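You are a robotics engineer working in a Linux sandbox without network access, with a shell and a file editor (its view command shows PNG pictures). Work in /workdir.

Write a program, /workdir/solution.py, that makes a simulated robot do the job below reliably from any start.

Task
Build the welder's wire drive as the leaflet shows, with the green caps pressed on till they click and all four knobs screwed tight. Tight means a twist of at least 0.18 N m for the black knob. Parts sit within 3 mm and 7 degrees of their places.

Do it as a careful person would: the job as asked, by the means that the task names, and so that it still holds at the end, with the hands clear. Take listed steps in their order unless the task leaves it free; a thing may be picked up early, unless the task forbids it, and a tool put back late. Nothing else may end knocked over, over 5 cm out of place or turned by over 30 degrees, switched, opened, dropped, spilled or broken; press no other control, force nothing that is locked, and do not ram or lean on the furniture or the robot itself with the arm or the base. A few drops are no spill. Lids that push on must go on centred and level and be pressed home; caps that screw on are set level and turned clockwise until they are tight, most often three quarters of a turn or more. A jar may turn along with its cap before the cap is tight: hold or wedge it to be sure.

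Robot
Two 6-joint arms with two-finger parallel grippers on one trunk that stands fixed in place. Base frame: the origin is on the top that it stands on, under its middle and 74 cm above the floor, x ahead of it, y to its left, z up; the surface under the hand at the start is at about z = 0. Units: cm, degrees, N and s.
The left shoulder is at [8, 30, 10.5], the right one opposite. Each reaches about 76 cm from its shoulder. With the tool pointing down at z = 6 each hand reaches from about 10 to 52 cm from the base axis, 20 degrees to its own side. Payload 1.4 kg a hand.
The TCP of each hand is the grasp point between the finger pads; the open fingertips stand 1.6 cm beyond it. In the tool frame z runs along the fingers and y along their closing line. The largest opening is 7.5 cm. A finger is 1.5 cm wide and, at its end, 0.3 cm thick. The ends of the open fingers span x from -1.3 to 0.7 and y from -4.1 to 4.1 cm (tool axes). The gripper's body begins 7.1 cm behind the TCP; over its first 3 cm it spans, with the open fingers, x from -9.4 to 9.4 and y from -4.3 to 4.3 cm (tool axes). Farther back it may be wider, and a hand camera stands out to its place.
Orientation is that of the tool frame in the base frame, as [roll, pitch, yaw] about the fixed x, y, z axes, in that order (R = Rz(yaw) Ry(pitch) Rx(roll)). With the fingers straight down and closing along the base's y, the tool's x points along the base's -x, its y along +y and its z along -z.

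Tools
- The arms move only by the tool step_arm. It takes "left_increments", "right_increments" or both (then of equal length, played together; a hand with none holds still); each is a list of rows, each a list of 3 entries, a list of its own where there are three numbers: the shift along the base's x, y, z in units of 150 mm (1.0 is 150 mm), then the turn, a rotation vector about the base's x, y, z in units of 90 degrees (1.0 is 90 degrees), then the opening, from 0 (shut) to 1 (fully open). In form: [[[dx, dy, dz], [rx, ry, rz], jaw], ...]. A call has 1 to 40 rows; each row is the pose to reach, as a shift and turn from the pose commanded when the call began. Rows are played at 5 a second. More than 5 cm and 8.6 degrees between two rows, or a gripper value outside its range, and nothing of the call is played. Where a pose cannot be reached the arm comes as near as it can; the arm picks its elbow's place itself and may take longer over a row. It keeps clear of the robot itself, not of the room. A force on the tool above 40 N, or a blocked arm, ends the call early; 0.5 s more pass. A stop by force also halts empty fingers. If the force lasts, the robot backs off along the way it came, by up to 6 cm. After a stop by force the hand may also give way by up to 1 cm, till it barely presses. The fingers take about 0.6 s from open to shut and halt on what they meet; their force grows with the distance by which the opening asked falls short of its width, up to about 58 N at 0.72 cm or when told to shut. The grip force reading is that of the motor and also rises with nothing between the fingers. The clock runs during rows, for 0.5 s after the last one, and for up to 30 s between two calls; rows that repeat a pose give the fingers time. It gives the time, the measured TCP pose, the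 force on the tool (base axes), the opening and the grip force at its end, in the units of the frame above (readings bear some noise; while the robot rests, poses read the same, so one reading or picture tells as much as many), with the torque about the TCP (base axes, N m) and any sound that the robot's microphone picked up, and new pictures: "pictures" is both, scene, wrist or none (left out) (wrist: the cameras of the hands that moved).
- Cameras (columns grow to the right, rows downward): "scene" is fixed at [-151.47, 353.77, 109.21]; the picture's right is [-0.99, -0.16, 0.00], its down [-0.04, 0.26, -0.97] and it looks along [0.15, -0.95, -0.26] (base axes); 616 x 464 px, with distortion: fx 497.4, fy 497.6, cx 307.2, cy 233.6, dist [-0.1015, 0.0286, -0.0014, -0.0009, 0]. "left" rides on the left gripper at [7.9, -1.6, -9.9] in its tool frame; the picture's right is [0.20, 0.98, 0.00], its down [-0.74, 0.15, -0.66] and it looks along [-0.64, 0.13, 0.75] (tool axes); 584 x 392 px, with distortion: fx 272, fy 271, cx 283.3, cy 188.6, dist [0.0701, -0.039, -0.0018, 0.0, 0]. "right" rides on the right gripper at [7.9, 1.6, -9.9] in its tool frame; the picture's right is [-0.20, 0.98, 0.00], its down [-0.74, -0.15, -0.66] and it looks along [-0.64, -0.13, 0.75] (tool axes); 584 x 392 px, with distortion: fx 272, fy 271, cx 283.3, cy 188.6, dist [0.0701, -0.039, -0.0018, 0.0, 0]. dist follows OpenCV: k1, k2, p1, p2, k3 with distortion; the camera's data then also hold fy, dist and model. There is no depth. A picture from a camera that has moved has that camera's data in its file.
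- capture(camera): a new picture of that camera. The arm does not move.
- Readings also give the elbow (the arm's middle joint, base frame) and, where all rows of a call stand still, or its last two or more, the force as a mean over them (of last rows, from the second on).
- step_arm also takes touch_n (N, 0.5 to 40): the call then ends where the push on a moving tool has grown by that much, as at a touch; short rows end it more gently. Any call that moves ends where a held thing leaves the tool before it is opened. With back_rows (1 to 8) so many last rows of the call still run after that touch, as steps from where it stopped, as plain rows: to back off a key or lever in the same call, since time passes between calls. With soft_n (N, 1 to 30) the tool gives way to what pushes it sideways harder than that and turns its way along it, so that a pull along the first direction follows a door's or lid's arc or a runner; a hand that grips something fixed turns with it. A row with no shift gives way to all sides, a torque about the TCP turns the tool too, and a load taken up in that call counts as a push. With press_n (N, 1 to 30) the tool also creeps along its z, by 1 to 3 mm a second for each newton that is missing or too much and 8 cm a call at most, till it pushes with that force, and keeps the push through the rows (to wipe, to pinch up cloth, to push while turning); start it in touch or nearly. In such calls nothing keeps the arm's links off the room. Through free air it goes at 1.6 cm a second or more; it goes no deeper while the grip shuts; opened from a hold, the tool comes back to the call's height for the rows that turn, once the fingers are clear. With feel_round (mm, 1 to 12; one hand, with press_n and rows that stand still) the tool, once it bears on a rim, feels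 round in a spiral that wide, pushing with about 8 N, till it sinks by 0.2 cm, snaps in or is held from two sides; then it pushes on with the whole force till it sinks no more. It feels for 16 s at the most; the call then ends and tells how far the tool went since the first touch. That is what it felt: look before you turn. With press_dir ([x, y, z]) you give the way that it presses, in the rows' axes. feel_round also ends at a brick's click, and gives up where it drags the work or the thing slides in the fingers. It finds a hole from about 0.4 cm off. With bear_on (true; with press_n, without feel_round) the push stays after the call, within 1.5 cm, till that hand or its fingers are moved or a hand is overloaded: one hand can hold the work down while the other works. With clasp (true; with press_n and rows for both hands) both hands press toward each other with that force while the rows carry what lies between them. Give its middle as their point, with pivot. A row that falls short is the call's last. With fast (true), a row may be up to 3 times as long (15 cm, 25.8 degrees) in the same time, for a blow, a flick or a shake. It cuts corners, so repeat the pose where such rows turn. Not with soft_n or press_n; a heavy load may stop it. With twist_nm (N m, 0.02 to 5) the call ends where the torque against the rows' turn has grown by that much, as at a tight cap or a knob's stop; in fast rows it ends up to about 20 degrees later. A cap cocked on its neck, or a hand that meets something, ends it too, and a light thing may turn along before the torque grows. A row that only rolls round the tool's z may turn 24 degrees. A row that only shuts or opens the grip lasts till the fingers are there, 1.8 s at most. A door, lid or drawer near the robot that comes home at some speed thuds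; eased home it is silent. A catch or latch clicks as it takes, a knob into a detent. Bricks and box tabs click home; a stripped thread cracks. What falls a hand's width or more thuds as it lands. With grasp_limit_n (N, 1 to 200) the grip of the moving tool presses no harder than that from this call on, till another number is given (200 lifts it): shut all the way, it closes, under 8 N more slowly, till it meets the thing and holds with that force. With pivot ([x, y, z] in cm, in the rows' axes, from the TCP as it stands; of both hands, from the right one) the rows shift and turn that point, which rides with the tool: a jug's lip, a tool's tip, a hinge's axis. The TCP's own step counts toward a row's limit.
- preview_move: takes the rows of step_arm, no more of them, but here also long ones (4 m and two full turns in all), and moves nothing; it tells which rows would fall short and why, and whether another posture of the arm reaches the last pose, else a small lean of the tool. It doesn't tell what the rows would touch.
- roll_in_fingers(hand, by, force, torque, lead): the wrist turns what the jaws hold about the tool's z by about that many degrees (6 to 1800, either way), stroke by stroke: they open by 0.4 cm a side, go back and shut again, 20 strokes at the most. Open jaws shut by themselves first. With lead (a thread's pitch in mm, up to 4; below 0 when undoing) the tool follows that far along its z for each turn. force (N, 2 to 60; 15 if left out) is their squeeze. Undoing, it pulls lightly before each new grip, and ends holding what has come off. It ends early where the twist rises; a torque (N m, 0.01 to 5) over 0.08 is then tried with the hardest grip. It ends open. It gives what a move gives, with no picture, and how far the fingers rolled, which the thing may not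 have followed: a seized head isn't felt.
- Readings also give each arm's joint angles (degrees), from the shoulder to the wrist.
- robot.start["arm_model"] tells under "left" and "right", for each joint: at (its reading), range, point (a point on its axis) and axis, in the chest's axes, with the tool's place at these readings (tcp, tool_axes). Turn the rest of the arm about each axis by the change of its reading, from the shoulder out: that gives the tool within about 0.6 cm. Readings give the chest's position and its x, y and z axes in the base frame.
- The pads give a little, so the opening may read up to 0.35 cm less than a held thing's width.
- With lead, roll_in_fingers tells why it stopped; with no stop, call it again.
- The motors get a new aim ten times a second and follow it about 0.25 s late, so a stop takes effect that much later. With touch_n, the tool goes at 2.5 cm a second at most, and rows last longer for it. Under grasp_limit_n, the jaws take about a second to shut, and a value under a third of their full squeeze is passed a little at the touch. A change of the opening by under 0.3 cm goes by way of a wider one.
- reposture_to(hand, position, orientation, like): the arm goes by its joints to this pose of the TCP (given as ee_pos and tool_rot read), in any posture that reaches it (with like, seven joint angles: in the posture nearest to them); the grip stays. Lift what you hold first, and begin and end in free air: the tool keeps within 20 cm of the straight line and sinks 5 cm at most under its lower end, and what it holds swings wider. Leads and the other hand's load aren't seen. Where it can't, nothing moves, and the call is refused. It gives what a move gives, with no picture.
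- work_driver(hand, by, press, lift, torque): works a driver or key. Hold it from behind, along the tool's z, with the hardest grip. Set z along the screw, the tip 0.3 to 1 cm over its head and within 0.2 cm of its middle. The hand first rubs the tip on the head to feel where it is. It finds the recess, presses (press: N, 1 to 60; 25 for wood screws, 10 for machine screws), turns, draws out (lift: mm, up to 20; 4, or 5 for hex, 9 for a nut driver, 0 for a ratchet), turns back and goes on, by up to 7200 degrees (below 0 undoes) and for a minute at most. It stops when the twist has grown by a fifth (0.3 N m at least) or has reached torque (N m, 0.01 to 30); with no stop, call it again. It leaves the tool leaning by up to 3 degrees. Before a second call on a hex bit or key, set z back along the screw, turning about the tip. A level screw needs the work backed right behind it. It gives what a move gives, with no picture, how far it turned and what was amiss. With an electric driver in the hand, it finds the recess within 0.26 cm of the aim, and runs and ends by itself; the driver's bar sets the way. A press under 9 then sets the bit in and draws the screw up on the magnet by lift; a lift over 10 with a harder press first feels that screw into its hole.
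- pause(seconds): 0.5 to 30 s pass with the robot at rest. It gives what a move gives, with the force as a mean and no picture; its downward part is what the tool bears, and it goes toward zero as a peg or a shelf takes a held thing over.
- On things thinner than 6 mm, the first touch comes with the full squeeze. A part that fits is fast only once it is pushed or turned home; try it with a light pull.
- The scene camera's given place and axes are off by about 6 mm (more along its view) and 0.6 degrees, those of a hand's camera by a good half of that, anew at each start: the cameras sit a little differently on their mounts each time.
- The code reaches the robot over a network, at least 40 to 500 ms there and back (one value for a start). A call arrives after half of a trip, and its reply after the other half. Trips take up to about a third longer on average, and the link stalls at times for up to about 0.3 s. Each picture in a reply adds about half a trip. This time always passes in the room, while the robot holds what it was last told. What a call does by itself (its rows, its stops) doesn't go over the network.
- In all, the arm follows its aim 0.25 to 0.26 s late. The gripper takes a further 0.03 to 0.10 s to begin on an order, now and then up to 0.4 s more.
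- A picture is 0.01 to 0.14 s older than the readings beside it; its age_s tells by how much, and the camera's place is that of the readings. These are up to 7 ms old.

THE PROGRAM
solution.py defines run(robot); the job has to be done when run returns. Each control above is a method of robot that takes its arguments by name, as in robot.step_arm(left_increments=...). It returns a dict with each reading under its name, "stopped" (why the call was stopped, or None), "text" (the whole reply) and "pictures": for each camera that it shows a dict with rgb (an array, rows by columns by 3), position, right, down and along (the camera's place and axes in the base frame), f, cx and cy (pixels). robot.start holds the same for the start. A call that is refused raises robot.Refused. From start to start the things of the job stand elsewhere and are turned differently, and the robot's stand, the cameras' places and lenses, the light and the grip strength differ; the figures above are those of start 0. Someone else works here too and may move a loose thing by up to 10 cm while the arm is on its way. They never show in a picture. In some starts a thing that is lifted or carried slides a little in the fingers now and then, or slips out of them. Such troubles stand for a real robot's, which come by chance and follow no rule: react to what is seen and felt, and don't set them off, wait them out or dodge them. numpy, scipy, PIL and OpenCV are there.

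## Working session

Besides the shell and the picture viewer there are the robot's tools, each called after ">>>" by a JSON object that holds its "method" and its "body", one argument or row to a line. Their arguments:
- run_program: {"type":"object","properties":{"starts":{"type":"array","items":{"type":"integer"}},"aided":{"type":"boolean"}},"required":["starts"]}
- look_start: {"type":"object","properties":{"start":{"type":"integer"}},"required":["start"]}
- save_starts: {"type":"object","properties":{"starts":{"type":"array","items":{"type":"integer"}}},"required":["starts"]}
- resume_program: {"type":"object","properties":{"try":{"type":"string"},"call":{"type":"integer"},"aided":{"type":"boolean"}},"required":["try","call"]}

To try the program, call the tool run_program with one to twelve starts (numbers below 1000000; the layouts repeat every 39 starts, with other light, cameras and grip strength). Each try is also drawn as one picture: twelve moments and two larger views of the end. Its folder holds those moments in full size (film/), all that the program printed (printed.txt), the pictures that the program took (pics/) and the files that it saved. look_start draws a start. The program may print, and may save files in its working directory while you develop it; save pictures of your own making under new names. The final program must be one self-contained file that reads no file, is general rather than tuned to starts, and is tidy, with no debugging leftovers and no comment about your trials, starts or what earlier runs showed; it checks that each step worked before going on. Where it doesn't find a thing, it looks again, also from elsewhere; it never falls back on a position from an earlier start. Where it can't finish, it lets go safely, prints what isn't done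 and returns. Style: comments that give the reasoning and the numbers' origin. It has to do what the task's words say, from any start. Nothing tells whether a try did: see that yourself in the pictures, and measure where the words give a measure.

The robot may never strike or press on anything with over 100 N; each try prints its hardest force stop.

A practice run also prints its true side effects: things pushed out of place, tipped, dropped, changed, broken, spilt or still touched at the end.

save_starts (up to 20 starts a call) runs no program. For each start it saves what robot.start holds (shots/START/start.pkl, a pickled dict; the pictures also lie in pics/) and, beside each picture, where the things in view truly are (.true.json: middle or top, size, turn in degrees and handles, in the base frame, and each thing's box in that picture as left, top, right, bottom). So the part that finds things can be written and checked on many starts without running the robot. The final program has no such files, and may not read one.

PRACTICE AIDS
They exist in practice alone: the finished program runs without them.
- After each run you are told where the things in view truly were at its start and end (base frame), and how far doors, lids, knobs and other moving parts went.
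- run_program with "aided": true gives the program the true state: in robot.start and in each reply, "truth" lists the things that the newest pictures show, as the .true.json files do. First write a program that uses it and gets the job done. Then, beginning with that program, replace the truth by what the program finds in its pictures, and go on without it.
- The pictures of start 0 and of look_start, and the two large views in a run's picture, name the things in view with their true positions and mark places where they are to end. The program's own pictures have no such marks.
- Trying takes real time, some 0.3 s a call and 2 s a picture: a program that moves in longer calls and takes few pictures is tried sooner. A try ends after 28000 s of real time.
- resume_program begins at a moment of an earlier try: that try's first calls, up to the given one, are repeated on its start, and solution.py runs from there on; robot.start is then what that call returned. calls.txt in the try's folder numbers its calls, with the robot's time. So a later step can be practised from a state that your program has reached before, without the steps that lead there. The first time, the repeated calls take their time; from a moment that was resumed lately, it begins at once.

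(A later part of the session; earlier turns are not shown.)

```bash
cd /workdir && cat src/j_job.py src/k_seats.py src/l_fitter.py src/m_run.py
```

```text
# ----------------------------------------------------------------------------
# The robot at the bench: getting its bearings and searching.
# ----------------------------------------------------------------------------
KIT = {"pinion": 1, "gear": 2, "arm": 2, "tensioner": 2, "yellow": 2, "orange": 1, "steel": 2, "roller": 2, "cap": 2, "knob": 4}


class Scout:
    def __init__(self, robot):
        self.link = Link(robot)
        self.bench = Bench([Arm(self.link, name) for name in ("right", "left")])
        self.arms = []  # those that are calibrated
        self.chance = np.random.default_rng(0)

    def travel(self, arm, posture, opening=None):
        """Go to a posture through free air, with the other arm out of the way."""
        for other in self.bench.arms:
            if other is not arm and abs(other.aim - PARK).max() > 5:
                other.follow(plan_way(self.bench, other, PARK, other.width))
        room = 2.5 if arm in self.arms else 4.0
        if not arm.follow(plan_way(self.bench, arm, posture, max(arm.width, opening or 0), room), opening):
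            raise Trouble(f"the {arm.name} arm was stopped on its way: {self.link.reply['stopped']}")

    def locate_body(self):
        """Swing each hand over the table in front of the robot until the body shows."""
        arms = self.bench.arms
        for arm in arms:
            arm.follow([arm.aim - 20 * np.eye(6)[1], PARK], 3.5)
            arm.find_mount(arm.picture())
        for lean, swings in (15, (0, 30, 55)), (30, (42, 15, -15)), (15, (70, 42, 15, -15)):
            for arm in arms:
                for inward in swings:
                    turn = rot(Z, inward * arm.mirror)
                    T = pose(turn @ rot(Y, -lean) @ DOWN, arm.base + turn @ (20, 0, 17 + lean / 5))
                    self.travel(arm, arm.model.inverse(T), 7.5)
                    view = arm.look()
                    match = find_body(view, arm.fingers(view))
                    if match.support > 0.42:
                        middle = view.at_height(view.project(match.T[:3, 3]), PLATE_HEIGHT)
                        self.bench.body = pose(rot(Z, heading(match.T[:3, 0])), middle)
                        self.learn(arm, view, match)
                        return arm
        raise Trouble("the drive's body is nowhere to be seen")

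    def learn(self, arm, view, match):
        """The body stands still, so where it seems to be tells where the camera truly is."""
        body = self.bench.body
        view.camera = body @ inv(match.T) @ view.camera
        arm.calibration.learn(arm.joints, view.camera @ inv(arm.mount), apply(body, BODY.middle), match.information)

    def calibrate(self, arm):
        """Look at the body in postures as unlike as can be. An arm that cannot get near enough stays unused."""
        bench, sightings = self.bench, arm.calibration.sightings
        points = apply(bench.body, BODY.points[BODY.points[:, 2] > -0.2][::12]) + 0.3 * Z
        arm.opening, tried = 7.5, [PARK, arm.aim]
        for _ in range(10):
            bench.digest()
            options = viewpoints(bench, arm, points, np.ones(len(points)), (20, 42), self.chance, 3 if len(sightings) > 2 else 6)
            if not options or len(sightings) >= 6:
                break
            tried.append(max(options, key=lambda option: option[1].mean() ** 0.5 * np.mean(option[1] > 0) ** 2 * min(
                norm((option[0] - q) * [1, 1, 1, 1, 1, 0.3]) for q in tried))[0])
            try:
                self.travel(arm, tried[-1])
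            except Trouble:
                continue
            view = arm.look()
            fingers = arm.fingers(view)
            match = view.fit(BODY, bench.body, spread_of(0.5, 2, bench.body[:3, 3] - view.eye), [fingers])
            if match.support < 0.42 or not sightings:
                match = find_body(view, fingers)
            if match.support > 0.38 and np.less(gap(match.T, bench.body), (15, 20)).all():
                self.learn(arm, view, match)
                if len(sightings) > 3:
                    bench.notice(arm, view)
        if len(sightings) > 3:
            self.arms.append(arm)

    def look_at(self, points, weights, distances):
        """Take the picture that shows most of these points."""
        options = []
        for arm in self.arms:
            arm.opening = 0.5  # nearly shut fingers hide the least
            for posture, quality in viewpoints(self.bench, arm, points, weights, distances, self.chance):
                options.append((quality @ weights / (1 + abs(posture - arm.aim).max() / 400), arm, posture))
        for _, arm, posture in sorted(options, key=lambda option: -option[0])[:3]:
            try:
                self.travel(arm, posture, 0.5)
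            except Trouble:
                continue
            self.bench.notice(arm, arm.look())
            return

    def search(self, kind=None, distances=(26, 42)):
        """Take a picture of where an unknown part, or one of that kind, most likely is."""
        bench, floor = self.bench, self.bench.floor
        reach = np.min([np.linalg.norm(CELLS - arm.base, axis=2) for arm in self.arms], 0)
        beside = np.linalg.norm(CELLS - bench.body[:3, 3], axis=2)
        # A small patch that looks covered is likely a part which has so far shown badly. So is a look-alike seen from afar.
        odd = floor.unknown & (patches(floor.unknown)[1] * CELL ** 2 < 40)
        for part in bench.loose:
            if kind in FAMILY[part.kind][1] and (part.distance > 22 or part.kind == kind):
                odd |= cells_round(part.middle + circle(1.5, 0))
        open_ground = floor.unknown * np.exp(-np.maximum(floor.blocked, 0) / 12) + (floor.hunch + 0.02) * (floor.blocked < 2)
        interest = (np.where(odd, 6 / (1 + floor.looked / 2) ** 3, open_ground / (1 + floor.looked) ** 3)
                    * (reach < 72) * (CELLS[..., 0] > 0) / (1 + (beside / 50) ** 12))
        interest = (interest * ~cells_round(apply(bench.body, HOUSING.solids[0])))[::3, ::3]
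        wanted = interest > 0.01 * interest.max()
        self.look_at(CELLS[::3, ::3][wanted] + Z, interest[wanted], distances)

    def missing(self):
        have = [part.kind for part in self.bench.loose + self.bench.built]
        return [kind for kind, count in KIT.items() if have.count(kind) < count]

    def get_bearings(self):
        first = self.locate_body()
        for arm in sorted(self.bench.arms, key=lambda arm: arm is not first):
            if norm(arm.base - self.bench.body[:3, 3]) < 62 or arm is first:  # from farther off it could not see the body well
                self.calibrate(arm)
        if not self.arms:
            raise Trouble("no hand sees the drive's body well enough")
        for _ in range(18):
            if not self.missing():
                break
            self.search()


# ----------------------------------------------------------------------------
# The leaflet: each part's seat on the body, in the order of its steps.
# ----------------------------------------------------------------------------
class Seat:
    """Where a part belongs: its pose on the body, or on the part of the seat `on`.

    `entry` is how far above that pose the part first meets its post or frame.
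    """

    def __init__(self, kind, at, entry, turn=0.0, on=None):
        self.kind, self.T, self.entry, self.on = kind, pose(rot(Z, turn), at), entry, on
        self.part, self.done, self.fastenings = None, False, 0

    def pose(self, body):
        return (self.on.part.T if self.on else body) @ self.T


def leaflet():
    sides = [(side, np.array([1, side, 1])) for side in (1, -1)]
    # The stops leave an arm 2 degrees of play each way. Set back a little, it leaves room for its roller.
    arms = [Seat("arm", PIVOT_POST * flip, POST_TOP, (ARM_HEADING + 1) * side) for side, flip in sides]
    pin, pin_top = 5.5 * X, SHAPES["arm"].corners[:, 2].max()
    return [Seat("pinion", PINION_POST, PINION_POST_TOP),
            *(Seat("gear", DRIVE_POST * flip, POST_TOP) for _, flip in sides),
            *arms,
            *(Seat("tensioner", TENSIONER_FRAME * flip, 0.46) for _, flip in sides),
            *(Seat("yellow", OUTER_FRAME * flip, 0.72, -90 * side) for side, flip in sides),
            Seat("orange", MIDDLE_FRAME, 0.72, 90),
            *(Seat("steel", DRIVE_POST * flip + 1.2 * Z, POST_TOP - 1.2) for _, flip in sides),
            *(Seat("roller", pin + 1.2 * Z, pin_top - 1.2, on=arm) for arm in arms),
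            *(Seat("cap", pin + 2.5 * Z, pin_top - 2.5, on=arm) for arm in arms),
            *(Seat("knob", post * flip + THREAD_START * Z, POST_TOP - THREAD_START) for post in (DRIVE_POST, PIVOT_POST) for _, flip in sides)]


# ----------------------------------------------------------------------------
# Handling the parts.
# ----------------------------------------------------------------------------
LIFT = 1.2  # a part waits this far above its post or frame
GRIP = 40  # N; at this the pads slip on a knob at about 0.4 N m, which spares its thread
KNOB_OPENING = 3.7


class Fitter(Scout):
    def route(self, part, seat):
        return Route(self.bench, self.arms, part, seat.pose(self.bench.body), seat.entry + LIFT)

    @contextlib.contextmanager
    def attempt(self, tool):
        """If the work inside goes wrong, later plans shy away from this tool pose."""
        try:
            yield
        except Trouble:
            self.bench.mishaps.append(tool)
            raise

    def approach(self, part, seat, route):
        """Bring a hand over a part and look, until the part lies as the plan took it to. Gives the route and the grasp."""
        bench = self.bench
        for _ in range(4):
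            if route.cost == np.inf:
                raise Trouble(f"there is no way to take the {part.kind}")
            arm, before, planned = route.arm, part.T, part.T @ route.hold
            with self.attempt(planned):
                self.travel(arm, arm.calibration.inverse(backed(planned, HOVER)), route.opening)
                view = arm.look()
                if part.on_body:
                    match = bench.measure(arm, view, part)
                    part.T = match.T if match.support > 0.3 else before
                else:
                    bench.notice(arm, view, anew=part)
                if part.T is before:
                    bench.lose(part)
                if part.T is before or part.kind != seat.kind:
                    raise Trouble(f"the {seat.kind} is not where it was")
            grasp = min(part.T @ likenesses(part.kind) @ route.hold, key=lambda tool: gap(tool, planned)[1])
            log('approach', part.kind, part.middle, part.rest, arm.name, f'cost {route.cost:.1f} lean {angle(grasp[:3, 2], -Z):.0f} score {part.score:.1f}', np.array(gap(grasp, planned)), route.stop is not None, true_error(self, part))
            if np.less(gap(grasp, planned), (0.9, 10)).all():
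                return route, grasp
            route = self.route(part, seat)
        raise Trouble(f"the {part.kind} looks different each time")

    def pick(self, part, route, grasp):
        arm = route.arm
        reached = arm.reach(backed(grasp, 1.8), 0.25) and arm.reach(grasp, 0.13) and gap(arm.tool, grasp)[0] < 0.5
        log('  at grasp', apply(inv(grasp), arm.tool[:3, 3]))
        if reached:
            arm.grip(0, grasp_limit_n=GRIP)
        if not reached or not -0.7 < arm.width - route.width < 0.3:
            arm.grip(route.opening)
            arm.slide(backed(grasp, HOVER))
            raise Trouble(f"the fingers missed the {part.kind}")
        arm.held, arm.hold = part, inv(part.T) @ grasp @ pose(None, apply(inv(grasp), arm.tool[:3, 3]) * [1, 0, 1])
        self.bench.loose.remove(part)
        arm.slide(shifted(grasp, max(PLATE_HEIGHT + POST_TOP + 0.6 - part.T[2, 3], 1.5) * Z) if part.on_body
                  else shifted(backed(grasp, HOVER - 1.5), 1.5 * Z))
        self.measure_hold(arm, arm.look(), 0.2)

    def measure_hold(self, arm, view, doubt=0.08):
        """Fit the part in the fingers: as it was, and as if it had slid along the pads and turned between them."""
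        part, T = arm.held, inv(arm.hold)
        view = view.seen_from(arm.mount)
        spin = spread_of(0, 1, T[:3, :3] @ part.shape.middle)[:, 3:] @ T[:3, 2] * (7 if part.kind in ROUND else 10 * doubt)
        kept, slid = (view.fit(part.shape, T, np.c_[spread, spin], [arm.fingers(view)])
                      for spread in (spread_of((doubt, 0.04, doubt), 3 * doubt), spread_of((0.5, 0.04, 0.5), (1.5, 15, 1.5))))
        match = slid if slid.support > kept.support + 0.08 else kept  # more freedom alone gains less than that
        log('  hold', f'w {arm.width:.2f} sup {kept.support:.2f} {slid.support:.2f}', apply(match.T, part.shape.middle) - apply(T, part.shape.middle), rotvec(match.T @ inv(T)))
        SPY.note('hold', dict(n=SPY.n, kind=part.kind, T0=T, T=match.T, mount=arm.mount, w=arm.width, h=arm.name, sup=match.support))
        if match.support < 0.2 or arm.width < 0.5:
            raise Trouble(f"the {part.kind} is not in the fingers as it should be")
        arm.hold, part.T = inv(match.T), arm.tool @ match.T

    def let_go(self, arm, away, extra=0.8):
        part, tool = arm.held, arm.tool
        part.T, arm.held = tool @ inv(arm.hold), None
        self.bench.loose.append(part)
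        arm.slide(shifted(tool, -0.1 * Z))  # or the hand would spring to its command as it opens
        arm.grip(arm.width + extra)
        for _ in range(3):
            if arm.slide(shifted(tool, away), 0.8) and gap(arm.tool, shifted(tool, away))[0] < 0.8:
                break
        arm.follow([arm.raised(arm.aim, 2)])

    def set_down(self, arm, drop):
        """Set the held part down on the table, with the tool at about this pose."""
        with self.attempt(drop):
            self.travel(arm, arm.calibration.inverse(shifted(drop, 3 * Z)))
            with contextlib.suppress(Trouble):
                self.measure_hold(arm, arm.look())
            corners = apply(drop @ inv(arm.hold), arm.held.shape.corners)
            drop = shifted(drop, (self.bench.floor.height(corners.mean(0)) - corners[:, 2].min()) * Z)
            arm.reach(shifted(drop, Z), 0.3)
            arm.slide(shifted(drop, -0.3 * Z), 0.4)
            log('  set down', (arm.tool @ inv(arm.hold))[:3, 3], arm.tool[:3, 3] - drop[:3, 3], arm.reading('wrist_force'))
            if gap(arm.tool, drop)[0] > 1:
                arm.slide(shifted(drop, 4 * Z))
                raise Trouble(f"the {arm.held.kind} does not get down to the table")
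        self.let_go(arm, -3 * drop[:3, 2], 1.5)

    def put_away(self, arm):
        """Get a part that cannot be put in as it is held back onto the table."""
        part = arm.held
        poses, numbers = places(self.bench, [arm], part)
        options = [stance(self.bench, arm, part, T, arm.hold, arm.width, 3) for T in poses]
        for n in np.argsort([option[0] + HOP * bool(number) for option, number in zip(options, numbers)])[:4]:
            if arm.held and options[n][0] < np.inf:
                with contextlib.suppress(Trouble):
                    self.set_down(arm, options[n][1])

    def watch_body(self, arm, view):
        """Find the body in a picture. It stands loose, so a misfit beyond the arm's errors means that it has been moved."""
        bench = self.bench
        borne = [part for part in bench.built + bench.loose if part.on_body]

        def fit(T, spread):
            blockers = [(part.shape, T @ inv(bench.body) @ part.T, 0.1) for part in borne]
            return view.fit(BODY, T, spread, blockers + arm.blockers(view))

        match = fit(bench.body, spread_of(0.2, 0.5, bench.body[:3, 3] - view.eye))
        if match.support < 0.36:  # a right fit finds half of the edges, a wrong one a sixth
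            wide = spread_of((1.3, 1.3, 0.1), (0.3, 0.3, 7))
            guesses = [fit(shifted(bench.body, offset), wide) for offset in box(range(-9, 10, 3), range(-9, 10, 3), [0])]
            match = fit(max(guesses + [match], key=lambda guess: (guess.support - 0.2) * guess.length).T, wide / 3)
        log('  body', f'sup {match.support:.2f}', match.T[:3, 3] - bench.body[:3, 3], rotvec(match.T @ inv(bench.body)))
        if match.support < 0.3:
            raise Trouble("the body does not show as it should")
        if gap(match.T, bench.body)[0] > 0.8 or abs(rotvec(match.T @ inv(bench.body))[2]) > 1.2:
            log('BODY MOVED')
            move = pose(rot(Z, heading(match.T[:3, 0])), [*match.T[:2, 3], PLATE_HEIGHT]) @ inv(bench.body)
            bench.body = move @ bench.body
            for part in borne:
                part.T = move @ part.T
        self.learn(arm, view, match)

    def sight(self, arm, seat):
        """Take a picture over the body. Gives the view and the seat's pose as this arm has to aim for it."""
        bench, view = self.bench, arm.look()
        if arm.held:
            self.measure_hold(arm, view)
        self.watch_body(arm, view)
        if arm.held:
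            arm.held.T = view.camera @ inv(arm.hold @ arm.mount)
            log('  part', apply(inv(seat.pose(bench.body)), arm.held.T[:3, 3]), f'tilt {angle(arm.held.T[:3, 2], Z):.1f}', true_error(self, arm.held))
        if seat.on:
            carrier = seat.on.part
            spread = spread_of((0.02, 0.02, 0.01), (0.1, 0.1, 1.5), carrier.middle - carrier.T[:3, 3])
            found = view.fit(carrier.shape, carrier.T, spread, bench.blockers(arm, view, carrier))
            log('  carrier', f'sup {found.support:.2f} len {found.length:.0f}', apply(inv(seat.on.pose(bench.body)) @ found.T, 5.5 * X) - 5.5 * X)
            carrier.T = found.T
        SPY.note('sight', dict(n=SPY.n, camera=view.camera, mount=arm.mount, w=arm.width, h=arm.name, body=bench.body, seat=(seat.kind, seat.pose(bench.body)), held=arm.held and arm.held.T, built=[(p.kind, p.T) for p in bench.built]))
        return view, arm.tool @ arm.mount @ inv(view.camera) @ seat.pose(bench.body)

    def lower(self, arm, tool, seat):
        """Lower the held part until the tool has this pose. Where it bears on a rim before that, rub it in."""
        def height():
            return arm.tool[2, 3] - tool[2, 3]

        arm.reach(shifted(tool, (seat.entry + 0.4) * Z), 0.07)
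        log('  above', arm.tool[:3, 3] - tool[:3, 3])
        # Once on its pin, a pressure roller is drawn back, or it might come to sit on the steel roller's rim.
        wanted, rubs, aside = height(), 0, 0.35 * self.bench.body[:3, 0] * (seat.kind == "roller")
        while wanted > 0:
            if aside.any() and height() < seat.entry - 0.4:
                arm.shift(aside)
                aside = 0 * aside
            step = 1.2 if wanted > 1.0 else wanted + 0.4
            arm.shift(-step * Z)
            wanted -= step
            log('  down', f'{wanted:.2f}', arm.tool[:3, 3] - tool[:3, 3], arm.reading('wrist_force'))
            if height() > max(wanted + 0.55, 0.28):
                rubs += 1
                if rubs > 3 or not arm.rub():
                    return False
                log('  felt', arm.tool[:3, 3] - tool[:3, 3], arm.reading('wrist_force'), rotvec(arm.tool @ inv(tool)))
                wanted = max(height(), 0.01)
                arm.slide(pose(tool[:3, :3], arm.tool[:3, 3]))
        return True

    def stays_down(self, arm):
        """Whether the held part stands a pull of about 4 N, as a knob does once its thread has caught. 7 N would tip the body."""
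        start = arm.tool
        arm.slide(shifted(start, 0.9 * Z), 0.3, rest=2)
        risen = arm.tool[2, 3] - start[2, 3]
        log('  pull', f'{risen:.2f}', arm.reading('wrist_force'))
        arm.slide(shifted(start, -0.3 * Z), 0.4)
        return risen < 0.4

    def fit_in(self, arm, seat):
        """Take the held part to its seat, put it in, and look whether it sits right."""
        bench, part, lift = self.bench, arm.held, seat.entry + LIFT
        cost, tool, _ = stance(bench, arm, part, shifted(seat.pose(bench.body), 0.3 * Z), arm.hold, arm.width, lift - 0.4, fussy=True)
        if cost == np.inf:
            raise Trouble(f"the {part.kind} cannot be put in as it is held")
        log('fit_in', f'cost {cost:.1f} lean {angle(tool[:3, 2], -Z):.0f}', arm.calibration.inverse(tool).round())
        with self.attempt(tool):
            self.travel(arm, arm.calibration.inverse(shifted(tool, (lift - 0.3) * Z)))
            for _ in range(3):
                tool = nearest(part.kind, self.sight(arm, seat)[1], arm.tool @ inv(arm.hold)) @ arm.hold
                self.lower(arm, tool, seat)
                view, _ = self.sight(arm, seat)
                if view.across(part.T[:3, 3], seat.pose(bench.body)[:3, 3]) < 0.25 and gap(part.T, seat.pose(bench.body))[0] < 0.5:
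                    break
                if seat.kind == "knob" and self.stays_down(arm):
                    break
                arm.reach(shifted(tool, lift * Z), 0.3)
            else:
                raise Trouble(f"the {part.kind} does not go in")
            self.let_go(arm, min(lift, 2.5) * Z)
            self.check(arm, part, seat)
        bench.loose.remove(part)
        bench.built.append(part)
        seat.part, seat.done = part, seat.kind not in ("cap", "knob")

    def check(self, arm, part, seat):
        """Look whether a part sits in its seat."""
        view, _ = self.sight(arm, seat)
        goal = part.T = nearest(part.kind, seat.pose(self.bench.body), part.T)
        match = self.bench.measure(arm, view, part, shift=0.15, turn=5)
        off = view.across(apply(match.T, part.shape.middle), part.middle)
        turn = gap(match.T, nearest(part.kind, goal, match.T))[1]
        log('  RESULT', part.kind, f'sup {match.support:.2f} off {off:.2f} turn {turn:.1f}', true_error(self, part))
        if match.support < 0.2 or off > 0.25 or turn > 7:
            part.T = match.T
            raise Trouble(f"the {part.kind} does not sit right")

    def press_home(self, seat):
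        """Push on a cap with shut fingers until it clicks. The arm gives way by a cm for each 6 N, so this ends near 25 N."""
        cap, clicks, options = seat.part, self.link.clicks, []
        for arm, pitch in itertools.product(self.arms, range(-21, 22, 7)):
            # Of leaning fingers, the lower corner goes on the cap's middle.
            hold = pose(rot(Y, pitch) @ DOWN, cap.shape.corners.max(0) * Z) @ pose(None, (np.clip(pitch / 30, -0.45, 0.45), 0, -TIP))
            options.append((*stance(self.bench, arm, cap, cap.T, hold, 0, 1.5, fussy=True)[:2], arm))
        cost, tool, arm = min(options, key=lambda option: option[0])
        if cost == np.inf:
            raise Trouble("no hand can press the cap")
        with self.attempt(tool):
            self.travel(arm, arm.calibration.inverse(shifted(tool, 1.5 * Z)), 0.1)
        tool = shifted(tool, self.sight(arm, seat)[1][:3, 3] - cap.T[:3, 3])
        arm.reach(shifted(tool, 0.5 * Z))
        for _ in range(5):
            if self.link.clicks > clicks or not arm.shift(-Z):
                break
            log('  press', arm.tool[:3, 3] - tool[:3, 3], arm.reading('wrist_force'))
        arm.shift(-0.5 * Z)
        arm.slide(shifted(tool, 1.5 * Z))
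        arm.follow([arm.raised(arm.aim, 2)], 3)
        self.check(arm, cap, seat)

    def tighten(self, seat):
        """Screw a knob down, stroke by stroke, until it stands a twist of about 0.3 N m."""
        def lag():
            """How far the hand's roll trails its command: 0.7 degrees for friction, and 1 more for each 0.13 N m."""
            return rotvec(arm.model.forward(arm.joints) @ inv(arm.model.forward(arm.aim)))[2]

        def stands_twist():
            for n in range(1, 7):
                arm.slide(turned(tools[0], rot(Z, -3.5 * n), tools[0][:3, 3]))
                log('    twist', f'{lag():.1f}', arm.reading('torque')[2], arm.reading('finger_force'))
                if lag() > 3.0 or lag() < 1.2:
                    break
            return lag() > 3.0

        arm, tools = stroke(self.bench, self.arms, seat.part, KNOB_OPENING)
        log('tighten', arm.name, 8 * len(tools), f'lean {angle(tools[0][:3, 2], -Z):.0f}')
        self.travel(arm, arm.raised(arm.calibration.inverse(tools[0]), 2.8), KNOB_OPENING)
        self.sight(arm, seat)
        # A command 0.5 cm too low pushes with 3 N, so that the thread bites.
        back, forth = arm.calibration.inverse(tools), arm.calibration.inverse(shifted(tools, -0.5 * Z))
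        arm.follow([back[0]])
        arm.reach(tools[0])
        turns, stiff, tight = 0, False, False
        while turns < 10 and not tight:  # the thread has about six turns
            arm.grip(0, grasp_limit_n=GRIP if turns < 7.5 else 1.5 * GRIP)
            if abs(arm.width - 2.6) > 0.4:
                break
            tight = stiff and stands_twist()
            if not tight:
                begin = np.argmin(abs(back[:, 5] - arm.aim[5]))
                stiff = not arm.play(forth[begin:], twist_nm=0.3) or lag() > 1.4
            end = np.argmin(abs(back[:, 5] - arm.joints[5]))
            turns += end / 45
            log('   stroke', f'{turns:.2f} lag {lag():.1f}', arm.tool[:3, 3] - tools[end][:3, 3], arm.reading('wrist_force'), arm.reading('torque')[2])
            arm.slide(arm.tool)
            arm.grip(KNOB_OPENING)
            if not tight:
                arm.play(back[end::-1])
        arm.follow([arm.raised(arm.aim, 4)], KNOB_OPENING)
        if not tight:
            raise Trouble("the knob does not get tight")
        seat.T[2, 3] = THREAD_END
        self.check(arm, seat.part, seat)
        seat.done = True


# ----------------------------------------------------------------------------
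# The job.
# ----------------------------------------------------------------------------
class Job(Fitter):
    def __init__(self, robot):
        super().__init__(robot)
        self.seats = leaflet()

    def fetchable(self, kind):
        """The loose parts of a kind, searched for if none is known. One that lies on the body has to come off first."""
        for n in range(40):
            parts = [part for part in self.bench.loose if part.kind == kind]
            if parts:
                return [part for part in parts if part.on_body] or parts
            log('search', kind)
            self.search(kind, (18, 30) if n % 2 else (24, 40))
        return []

    def advance(self, parts, seats):
        """Bring one of these parts to one of these seats, or a stop nearer to it."""
        options = [(self.route(part, seat), part, seat) for part in parts for seat in seats]
        route, part, seat = min(options, key=lambda option: option[0].cost + HOP * option[1].failures)
        try:
            if route.cost == np.inf:
                around = part.middle + np.vstack([circle(radius, 0) for radius in (0, 4, 8)])
                self.look_at(around, np.ones(len(around)), (18, 34))
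            route, grasp = self.approach(part, seat, route)
            with self.attempt(grasp):
                self.pick(part, route, grasp)
        except Trouble:
            part.failures += 1
            if part.failures % 3 == 0:  # it may never have been there; if it is, a search finds it again
                self.bench.lose(part)
            raise
        if route.stop is None:
            self.fit_in(route.arm, seat)
        else:
            self.set_down(route.arm, route.drop)

    def empty_hands(self):
        for arm in self.arms:
            if arm.held:
                arm.grip(0)
                if arm.width > 0.5:
                    self.put_away(arm)
                else:
                    arm.held.T = arm.tool @ inv(arm.hold)
                    log('LOST', arm.held.kind, arm.held.middle)
                    self.bench.lose(arm.held)
                    arm.held = None

    def open_seats(self):
        """The open seats of the leaflet's first unfinished step. A pop does not tell which cap came off, so it opens all."""
        caps = [seat for seat in self.seats if seat.kind == "cap" and seat.part]
        for seat in caps:
            seat.done = self.link.clicks >= len(caps)
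        seats = [seat for seat in self.seats if not seat.done]
        return [seat for seat in seats if seat.kind == seats[0].kind]

    def build(self):
        if self.bench.body is None:
            self.get_bearings()
        log('SURVEY', [a.name for a in self.arms], self.missing(), len(self.bench.loose), SPY.npic)
        tries = dict.fromkeys(KIT, 0)
        while seats := self.open_seats():
            save_state(self)
            kind, filled = seats[0].kind, [seat for seat in seats if seat.part]
            tries[kind] += 1
            if tries[kind] > 12 * KIT[kind]:
                raise Trouble(f"too much went wrong with a {kind}")
            parts = [] if filled else self.fetchable(kind)
            if not filled and not parts:
                raise Trouble(f"no {kind} can be found")
            try:
                if filled:
                    seat = min(filled, key=lambda seat: (seat.fastenings, -self.bench.built.index(seat.part)))
                    seat.fastenings += 1
                    (self.press_home if kind == "cap" else self.tighten)(seat)
                else:
                    self.advance(parts, seats)
            except Trouble as trouble:
                log('TROUBLE', trouble)
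                self.empty_hands()

    def withdraw(self):
        self.empty_hands()
        for arm in self.bench.arms:
            self.travel(arm, PARK)
```

```bash
cd /workdir && cat src/f_find.py src/g_bench.py
```

```text
# ----------------------------------------------------------------------------
# Finding things in a picture: first by colour and silhouette, then exactly by their edges.
# ----------------------------------------------------------------------------
# The colours of each family of look-alikes, with its kinds.
FAMILIES = (((BLUE,), ("arm",)), ((RED,), ("tensioner",)), ((GREEN,), ("cap",)),
            ((YELLOW, ORANGE, BRASS), ("yellow", "orange", "pinion")), ((GREY,), ("gear", "steel", "roller", "knob")))
FAMILY = {kind: family for family in FAMILIES for kind in family[1]}
COLOURED = {"arm": 2, "tensioner": 1}  # these have bare metal or black after so many solids


class Part:
    """A part at the pose T, last measured from `distance` away."""

    def __init__(self, kind, T, distance=0.0, score=1.0):
        self.kind, self.T, self.distance, self.score = kind, T, distance, score
        self.failures = 0

    @property
    def shape(self):
        return SHAPES[self.kind]

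    @property
    def middle(self):
        return apply(self.T, self.shape.middle)

    @property
    def on_body(self):
        return self.middle[2] > PLATE_HEIGHT - 1

    @property
    def rest(self):
        return int(np.argmax(rests(self.kind)[:, 2, :3] @ self.T[2, :3]))


def find_body(view, fingers):
    """Search a picture for the plate, a grey oblong with bare table round it, and fit the body there."""
    step = 0.5
    plane = grid(*(np.arange(-50, 50, step) + at for at in view.eye[:2]), [PLATE_HEIGHT])[:, :, 0]
    colours = view.sample(view.colours(grown(view.silhouette(*fingers[:2]), 5)), plane, HIDDEN)
    grey, other = colours == GREY, (colours != GREY) & (colours != HIDDEN)
    evidence = (0.3 * grey - other).astype(np.float32)
    offsets, guesses = grid(*[np.arange(-34, 35) * step] * 2, [0])[:, :, 0], []
    for turn in range(-90, 90, 6):
        outside = (abs(offsets @ rot(Z, turn)) - BODY.solids[0].max(0))[..., :2].max(2)
        template = np.where(outside < 0, 1, -1.0 * (outside < 3)).astype(np.float32)
        _, score, _, (column, row) = cv2.minMaxLoc(cv2.matchTemplate(evidence, template, cv2.TM_CCORR))
        guesses.append((score, turn, plane[row + 34, column + 34]))
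    score, turn, middle = max(guesses, key=lambda guess: guess[0])
    if score < 560:  # a whole plate scores 1400; the corner of a larger grey thing gets a third of that
        return Match(None)
    # The arm's errors mostly misjudge the distance. The oblong fits either way round; the posts do not.
    spread = np.c_[spread_of(0.4, 3), np.r_[0.05 * (middle - view.eye), 0, 0, 0]]
    matches = [view.fit(BODY, pose(rot(Z, turn + half), middle), spread, [fingers]) for half in (0, 180)]
    return view.fit(BODY, max(matches, key=lambda match: match.support).T, spread / 2, [fingers])


def family_mask(colours, family):
    """The pixels of a family's colours, with bores, inserts and highlights filled in."""
    mask = np.isin(colours, family[0])
    if BRASS in family[0]:
        mask |= (colours == WOOD) & (patches(colours == WOOD)[1] < 900)  # pale brass has the colour of wood
    return grown(opened(mask | (patches(~mask)[1] < 900), 1), 1) & (colours != HIDDEN)


def thick_points(mask):
    """The middles of a mask's blobs with their half thickness in pixels, the thickest first."""
    depth = cv2.distanceTransform(np.pad(mask, 1).astype(np.uint8), cv2.DIST_L2, 5)[1:-1, 1:-1]
    rows, columns = np.nonzero((depth >= cv2.dilate(depth, disc(6))) & (depth > 2.5))
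    points = []
    for n in np.argsort(-depth[rows, columns]):
        pixel = np.array([columns[n], rows[n]], float)
        if all(norm(pixel - other) > 1.5 * half for other, half in points):
            points.append((pixel, depth[rows[n], columns[n]]))
    return points


class Blob:
    """A blob with its surroundings at 8 pixels a cm, to lay silhouettes on."""

    HALF = 64  # pixels; enough for the longest part

    def __init__(self, view, colours, own, pixel, reach, point):
        numbers, _ = patches(own & painted(view.size, [pixel + circle(reach, 0)[:, :2]]))
        members = np.argwhere(numbers == numbers[int(pixel[1]), int(pixel[0])])
        self.pixel, self.size = members.mean(0)[::-1], len(members) ** 0.5
        self.view, self.zoom = view, 8 / view.scale(point)
        layers = np.dstack([own, own | (colours == GREY), colours != HIDDEN]).astype(np.float32)
        warp = np.c_[self.zoom * np.eye(2), self.HALF - self.zoom * self.pixel]
        self.layers = cv2.warpAffine(layers, warp, (2 * self.HALF + 1,) * 2)

    def masks(self, kind, T):
        """The coloured area and the whole silhouette of a part, in a square round the blob's centroid."""
        view, shape = self.view, SHAPES[kind]
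        pixels = np.clip((view.project(apply(T, shape.corners)) - self.pixel) * self.zoom, -self.HALF, self.HALF)
        half = int(abs(pixels).max()) + 6
        polygons = np.split(pixels + half, np.cumsum([len(solid) for solid in shape.solids[:-1]]))
        count, size = COLOURED.get(kind, len(polygons)), (2 * half + 1,) * 2
        coloured, plain = painted(size, polygons[:count]), painted(size, polygons[count:])
        # The plain solids hide the coloured ones if they are on the camera's side.
        in_front = T[:3, 0] @ (view.eye - T[:3, 3]) > 0 and (coloured & ~plain).any()
        return coloured & ~plain if in_front else coloured, coloured | plain

    def overlap(self, kind, T):
        """Overlap over union of a part laid on the blob's centroid, and the pixel that its middle then has."""
        coloured, whole = self.masks(kind, T)
        offset = len(whole) // 2 - np.argwhere(coloured).mean(0)[::-1]
        own, solid, shown = cv2.getRectSubPix(self.layers, whole.shape, tuple(self.HALF + offset)).transpose(2, 0, 1)
        rim = grown(whole, 5) & ~whole
        union = whole.sum() + 2 * own[rim].sum() + 0.7 * (1 - shown[rim]).sum()
        return np.where(coloured, own, solid)[whole].sum() / union, self.pixel + offset / self.zoom

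    def odds(self, part, match):
        """The log odds that the blob is this fitted part. The weights are a logistic fit to labelled pictures."""
        coloured, whole = self.masks(part.kind, part.T)
        own, solid, shown = cv2.getRectSubPix(self.layers, whole.shape, (self.HALF, self.HALF)).transpose(2, 0, 1)
        near = grown(whole, 1)
        filled, spilt = np.where(coloured, own, solid)[whole].mean(), own[grown(whole, 5) & ~near].mean()
        return (16 * (filled - spilt) - 2 * shown[near & ~whole].mean() + match.support * (18.6 + min(match.length / self.size, 14))
                + 3.1 * telltale(self.view, part) + 2 * part.T[2, 2] - 22.4)


def lightness(view, colours):
    """The brightness of each pixel against that of the mat. Wood is a quarter brighter; black things stay under 0.8."""
    levels = (view.rgb[..., 1] / np.where(colours == WOOD, 1.25, 1))[colours <= WOOD]
    return view.rgb.mean(2) / np.median(levels if len(levels) else view.rgb)


def likely_kinds(view, light, kinds, pixel, half):
    """Narrow a family down by the tint within `half` pixels of a blob's middle."""
    inner = painted(view.size, [pixel + circle(0.85 * half, 0)[:, :2]])
    (red, blue), light = np.median(view.ratios[inner], 0), np.median(light[inner])
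    if "orange" in kinds:
        return ["orange"] if red > -0.47 * blue else ["yellow", "pinion"]
    if "knob" in kinds:
        return ["gear"] * int(light > 0.9) + ["steel"] * int(light > 0.55) + ["knob", "roller"] * int(light < 0.95)
    return kinds


def telltale(view, part):
    """Evidence from the end of a part that faces the camera, of about -1 to 1.

    A knob shows its brass thread, which a black roller lacks. A cap shows a dark bore at its lower end only.
    """
    facing = part.T[:3, 2] @ unit(view.eye - part.middle)
    z, sureness = 2 * part.shape.middle[2] * (facing > 0), min(4 * facing ** 2, 1)

    def contrast(image, *radii):
        inner, outer = (np.median(view.sample(image, apply(part.T, circle(radius, z)), 0)) for radius in radii)
        return np.clip((inner - outer) / 0.15 - 1, -sureness, 1)

    if part.kind == "cap":
        bore = contrast(-np.log(view.rgb[..., 1] + 4), 0.2, 0.6)
        return 1.5 * bore if facing < 0 else -2 * max(bore, 0)
    return contrast(view.ratios @ [1, -1], 0.47, 0.85) if part.kind == "knob" else 0


# ----------------------------------------------------------------------------
# The bench: a map of the bare table, the drive's body and the parts.
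# ----------------------------------------------------------------------------
BOARD_HEIGHT = 0.9
PLATE_REACH = BODY.corners.max(0)
CELL = 0.4
CELLS = grid(np.arange(-40, 85, CELL), np.arange(-110, 110, CELL), [0])[:, :, 0]


def depth_in(mask):
    """How far each cell lies inside the mask, in cm; below 0 outside."""
    inside, outside = (cv2.distanceTransform(side.astype(np.uint8), cv2.DIST_L2, 5) for side in (mask, ~mask))
    return CELL * np.clip(np.where(mask, inside - 0.5, 0.5 - outside), -200, 200)


def cells_round(points):
    """The cells in the hull of these points."""
    return painted(CELLS.shape[1::-1], [(points - CELLS[0, 0])[:, 1::-1] / CELL])


def cell_of(points):
    index = np.clip(np.round((points - CELLS[0, 0])[..., :2] / CELL), 0, np.array(CELLS.shape[:2]) - 1).astype(int)
    return index[..., 0], index[..., 1]


class Floor:
    """What has been seen of the table. Whatever has not been seen bare is taken for an obstacle."""

    def __init__(self):
        self.mat, self.wood, self.looked, self.hunch = np.zeros((4, *CELLS.shape[:2]), np.float32)
        self.bare = np.zeros(CELLS.shape[:2], bool)
        self.unknown = ~self.bare
        self.board = self.blocked = self.tall = self.leaflet = self.beyond = depth_in(self.bare)

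    def enter(self, view, colours):
        strong = grown(opened((colours > GREY) & (colours < HIDDEN), 4), 8)  # fringes of these may pass for wood
        bare = opened(colours <= WOOD, 3) & ~strong
        colours = np.where(bare | (colours == HIDDEN), colours, GREY)
        distance = np.linalg.norm(CELLS - view.eye, axis=2)
        near = (distance < 60) & ((CELLS - view.eye) @ view.camera[:3, 2] > 0.55 * distance)
        low, high = (view.sample(colours, CELLS[near] + z * Z, HIDDEN) for z in (0, BOARD_HEIGHT))
        weight = (35 / distance[near]) ** 4  # near pictures are both sharper and better placed
        self.mat[near] += weight * ((low == MAT) | (high == MAT))
        self.wood[near] += weight * ((low == WOOD) & (high == WOOD))
        self.looked[near] += np.minimum(weight, 1.5) * (low != HIDDEN)
        self.bare[near] |= low == MAT

    def digest(self, home, explained, behind):
        """Turn the votes into distance maps. The masks: the robot's own room, cells with known things, cells behind the body."""
        numbers, areas = patches(opened(self.wood > self.mat, 2))
        board = np.zeros_like(self.bare)
        for number in np.unique(numbers[areas * CELL ** 2 > 120]):
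            board |= cells_round(CELLS[numbers == number])
        self.board = depth_in(opened(board & (self.wood >= self.mat), 1))
        free = self.bare | (self.board > -1.2) & ((self.wood > 0) | (self.board < 0)) | explained
        free = patches(free)[1] * CELL ** 2 > 100
        self.unknown = opened(~free, 1)
        self.blocked = depth_in(opened(~free, 3))
        self.tall = depth_in(opened(~(free | home), 3))
        self.leaflet = depth_in(patches((self.tall > 0) & behind)[1] * CELL ** 2 > 300)
        self.beyond = depth_in(~cells_round(CELLS[opened(free & self.bare, 6) | home]))

    def suspect(self, point):
        """Something has gone from there, so the table round it is worth a new look."""
        near = np.exp(-(np.linalg.norm((CELLS - point)[..., :2], axis=2) / 14) ** 2)
        self.hunch = self.hunch / 2 + near
        self.looked *= np.where(near > 0.05, 0, 0.7)

    def height(self, point):
        return BOARD_HEIGHT * (self.board[cell_of(point)] > 0)

    def above_ground(self, points, margin=0.0):
        """The distance to the table and to the boards, which are taken to be wider by the margin."""
        return np.minimum(points[..., 2], np.maximum(-self.board[cell_of(points)] - margin, points[..., 2] - BOARD_HEIGHT))

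    def from_obstacles(self, points):
        """The distance to all unknown ground, which is taken to rise from its rim at 60 degrees.

        In the robot's own room nothing is taller than 11 cm, or the hands could not have started there. The leaflet,
        27 cm tall, leans back at that slope but has upright sides. Beyond all the table seen there may be a wall.
        """
        cell, z = cell_of(points), points[..., 2]
        low, tall = (np.maximum(-depth[cell], 0.5 * (z - 1.5) - 0.87 * depth[cell]) for depth in (self.blocked, self.tall))
        card = np.maximum(-0.9 * self.leaflet[cell_of(points - 0.5 * z[..., None] * X)], z - 27)
        return np.min([np.maximum(low, z - 11), tall, card, -self.beyond[cell]], 0)


class Bench:
    def __init__(self, arms):
        self.arms, self.floor = arms, Floor()
        self.body, self.loose, self.built = None, [], []
        self.mishaps = []  # tool poses at which something went wrong

    def things(self, but=None):
        """The (shape, pose) of all known things."""
        body = [] if self.body is None else [(BODY, self.body), (HOUSING, self.body)]
        return body + [(part.shape, part.T) for part in self.loose + self.built if part is not but]

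    def lose(self, part):
        if part in self.loose:
            self.loose.remove(part)
        self.floor.suspect(part.middle)

    def blockers(self, arm, view, but=None):
        return arm.blockers(view) + [(shape, T, -0.05) for shape, T in self.things(but)]

    def digest(self):
        # The robot's room reaches as far as its hands stand at the start, and as wide as they are when rolled.
        home = np.vstack([apply(arm.calibration.stand, arm.model.base + box((-35, 44), (-12, 12), [0])) for arm in self.arms])
        explained = cells_round(apply(self.body, box((-11, 13), (-13, 13), [0])))
        for part in self.loose:
            explained |= cells_round(part.middle + circle(part.shape.radius + 0.8, 0))
        self.floor.digest(cells_round(home), explained, cells_round(apply(self.body, box((15, 60), (-30, 30), [0]))))

    def clearance(self, points, but=None, reach=4.0):
        """The distance from each point to all but the ground and the robot, exact up to `reach`."""
        flat = points.reshape(-1, 3)
        clear = self.floor.from_obstacles(flat)
        low, high = flat.min(0), flat.max(0)
        for shape, T in self.things(but):
            middle = apply(T, shape.middle)
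            if norm(np.clip(middle, low, high) - middle) < shape.radius + reach:
                local = apply(inv(T), flat)
                near = (abs(local - shape.middle) < shape.corners.max(0) - shape.middle + reach).all(1)
                clear[near] = np.minimum(clear[near], shape.distance(local[near]))
        return clear.reshape(points.shape[:-1])

    def ground(self, view, pixel, height, on_plate=False):
        """Where a pixel's ray meets something `height` above the plate, or above a board or the table."""
        level = PLATE_HEIGHT + 0.3 if on_plate else self.floor.height(view.at_height(pixel, BOARD_HEIGHT / 2 + height))
        return view.at_height(pixel, level + height)

    def lies(self, view, pixel, kind, on_plate):
        """All ways in which such a part can lie at that pixel: flat, or tipped over the edge of a board."""
        shape = SHAPES[kind]
        for rest in rests(kind):
            height = apply(rest, shape.middle)[2]
            point = self.ground(view, pixel, height, on_plate)
            stands = [pose(None, point - height * Z)]
            if abs(self.floor.board[cell_of(point)] + shape.radius / 2) < shape.radius / 2 + 0.8:
                around = circle(1.5, 0, 8)[:-1]
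                tip = rot(unit(np.cross(self.floor.board[cell_of(point + around)] @ around, Z)), min(42 / shape.radius, 28))
                stands.append(pose(tip, view.at_height(pixel, height + 0.5) - height * tip[:, 2]))
            step = 360 if kind in ROUND and abs(rest[2, 2]) > 0.9 else 15
            for stand in stands:
                yield from stand @ spins(step, 180 if kind == "orange" and abs(rest[2, 2]) > 0.9 else 360) @ rest

    def measure(self, arm, view, part, but=None, shift=0.2, turn=7.0):
        """Fit a part's edges. Its distance is the most doubtful; it can lean only at a board's edge or on the body."""
        uneven = abs(self.floor.board[cell_of(part.middle)]) < part.shape.radius + 0.8 or part.on_body
        lean = turn if uneven else 1.0
        spin = 10 * part.T[:3, 2] * (part.kind == "knob")
        spread = np.c_[spread_of(shift, (lean, lean, turn)), np.r_[0.3 * unit(part.middle - view.eye), 0, 0, 0], np.r_[0, 0, 0, spin]]
        return view.fit(part.shape, part.T, spread, self.blockers(arm, view, but or part))

    def settle(self, view, part):
        """A part's size gives its distance to 0.35 cm, the ground under it to 0.15. Weigh the two, if it lies flat."""
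        rest, middle = rests(part.kind)[part.rest], part.middle
        up, ray = part.T[:3, :3] @ rest[2, :3], middle - view.eye
        bottom = middle[2] - apply(rest, part.shape.middle)[2]
        at_edge = abs(self.floor.board[cell_of(middle)]) < 1
        above = bottom - (BOARD_HEIGHT * (bottom > BOARD_HEIGHT / 2) if at_edge else self.floor.height(middle))
        if angle(up, Z) < 6 and abs(above) < 0.8:
            part.T = shifted(turned(part.T, swing(up, Z), middle), -0.75 * above * ray / ray[2])

    def identify(self, arm, blob, kinds, known, on_plate):
        """The part that best explains a blob, or None. Silhouettes make a short list; edges decide."""
        view, best = blob.view, []
        guesses = [(*blob.overlap(kind, T), kind, T) for kind in kinds for T in self.lies(view, blob.pixel, kind, on_plate)]
        guesses.sort(key=lambda guess: -guess[0])
        for score, pixel, kind, T in itertools.takewhile(lambda guess: guess[0] > max(0.55, guesses[0][0] - 0.15), guesses):
            part = Part(kind, T, score=score)
            rivals = [other for other in best if other.kind == kind and other.rest == part.rest]
            apart = 0 if kind in ROUND and abs(T[2, 2]) > 0.8 else 25
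            if len(rivals) < 2 + 2 * (kind in ("orange", "yellow", "knob")) and all(gap(other.T, T)[1] > apart for other in rivals):
                part.T = shifted(T, view.at_height(pixel, part.middle[2]) - part.middle)
                best.append(part)
        best += [Part(known.kind, known.T)] if known else []
        for part in best:
            match = self.measure(arm, view, part, known)
            part.T, part.distance = match.T, norm(part.middle - view.eye)
            part.score = blob.odds(part, match)
            self.settle(view, part)
        return max((part for part in best if part.score > 0), key=lambda part: part.score, default=None)

    def notice(self, arm, view, anew=None):
        """Bring the map and the loose parts up to date from a picture. The part `anew` is measured in any case."""
        hidden = view.silhouette(*arm.fingers(view)[:2])
        for part in self.built + [arm.held] * bool(arm.held):
            hidden |= view.silhouette(part.shape, part.T)
        seen = view.colours(grown(hidden, 5))
        plate = view.silhouette(BODY, self.body)
        on_table = np.where(grown(plate | view.silhouette(HOUSING, self.body), 3) & (seen == GREY), HIDDEN, seen)
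        on_body, light = np.where(grown(~plate, 3), on_table, seen), lightness(view, seen)
        self.floor.enter(view, on_table)
        self.digest()
        taken = np.zeros_like(hidden)

        def confirm(family, own):
            """Forget known parts whose place is bare, and pass over those that have been seen better before."""
            for part in [part for part in self.loose if part.kind in family[1] and not part.on_body]:
                area, distance = view.silhouette(part.shape, part.T), norm(part.middle - view.eye)
                shown = view.shows(apply(part.T, part.shape.corners), [(BULK, self.body, 0)]).mean()
                if shown < 0.8 or np.mean(seen[area] != HIDDEN) < 0.7:
                    continue
                if distance < 1.3 * part.distance + 15 and own[grown(area, 3)].mean() < 0.08:
                    self.lose(part)
                elif distance > 0.8 * part.distance and own[area].mean() > 0.45 and part is not anew:
                    taken[grown(area, 2)] = True

        def discover(family, own, thinnest):
            """Find out what the blobs of this mask are."""
            for pixel, half in thick_points(own):
                bare = np.mean(on_table[painted(view.size, [pixel + circle(2 * half + 6, 0)[:, :2]]) & ~own] <= WOOD)
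                on_plate = bare < 0.25 and (abs(apply(inv(self.body), self.ground(view, pixel, 0.8, True))) < PLATE_REACH).all()
                point = self.ground(view, pixel, 0.8, on_plate)
                if (taken[int(pixel[1]), int(pixel[0])] or norm(point - view.eye) > 52
                        or not thinnest < half / view.scale(point) < 3.3 or bare < 0.25 and not on_plate):
                    continue
                known = min((part for part in self.loose if part.kind in family[1]
                             and norm(np.cross(part.middle - point, view.rays(pixel))) < part.shape.radius + 0.7),
                            key=lambda part: norm(part.middle - point), default=None)
                # Grey parts are round, and may touch other grey things in the picture.
                blob = Blob(view, on_body if on_plate else on_table, own, pixel, half * (1.5 if GREY in family[0] else 9), point)
                found = self.identify(arm, blob, likely_kinds(view, light, family[1], pixel, half), known, on_plate)
                if found and all(norm(found.middle - part.middle) > 1.5 for part in self.built):
                    taken[grown(view.silhouette(found.shape, found.T), 2)] = True
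                    if known is None:
                        self.loose.append(found)
                    elif found.distance < 1.2 * known.distance or known is anew or norm(found.middle - known.middle) > 1.5:
                        known.kind, known.T, known.distance, known.score = found.kind, found.T, found.distance, found.score

        for family in FAMILIES:
            mask = family_mask(on_table, family) & ~taken
            confirm(family, mask)
            discover(family, mask, 0.35)
        # Black parts stand out from the leaflet and the plate only by being darker, and their undersides mirror the mat.
        black = np.isin(on_body, (GREY, YELLOW, BRASS)) & (light < 0.8) | (on_body <= WOOD) & (light < 0.36)
        discover(FAMILY["knob"], family_mask(np.where(black, GREY, MAT), FAMILY["knob"]) & ~taken, 0.65)
        self.digest()
```

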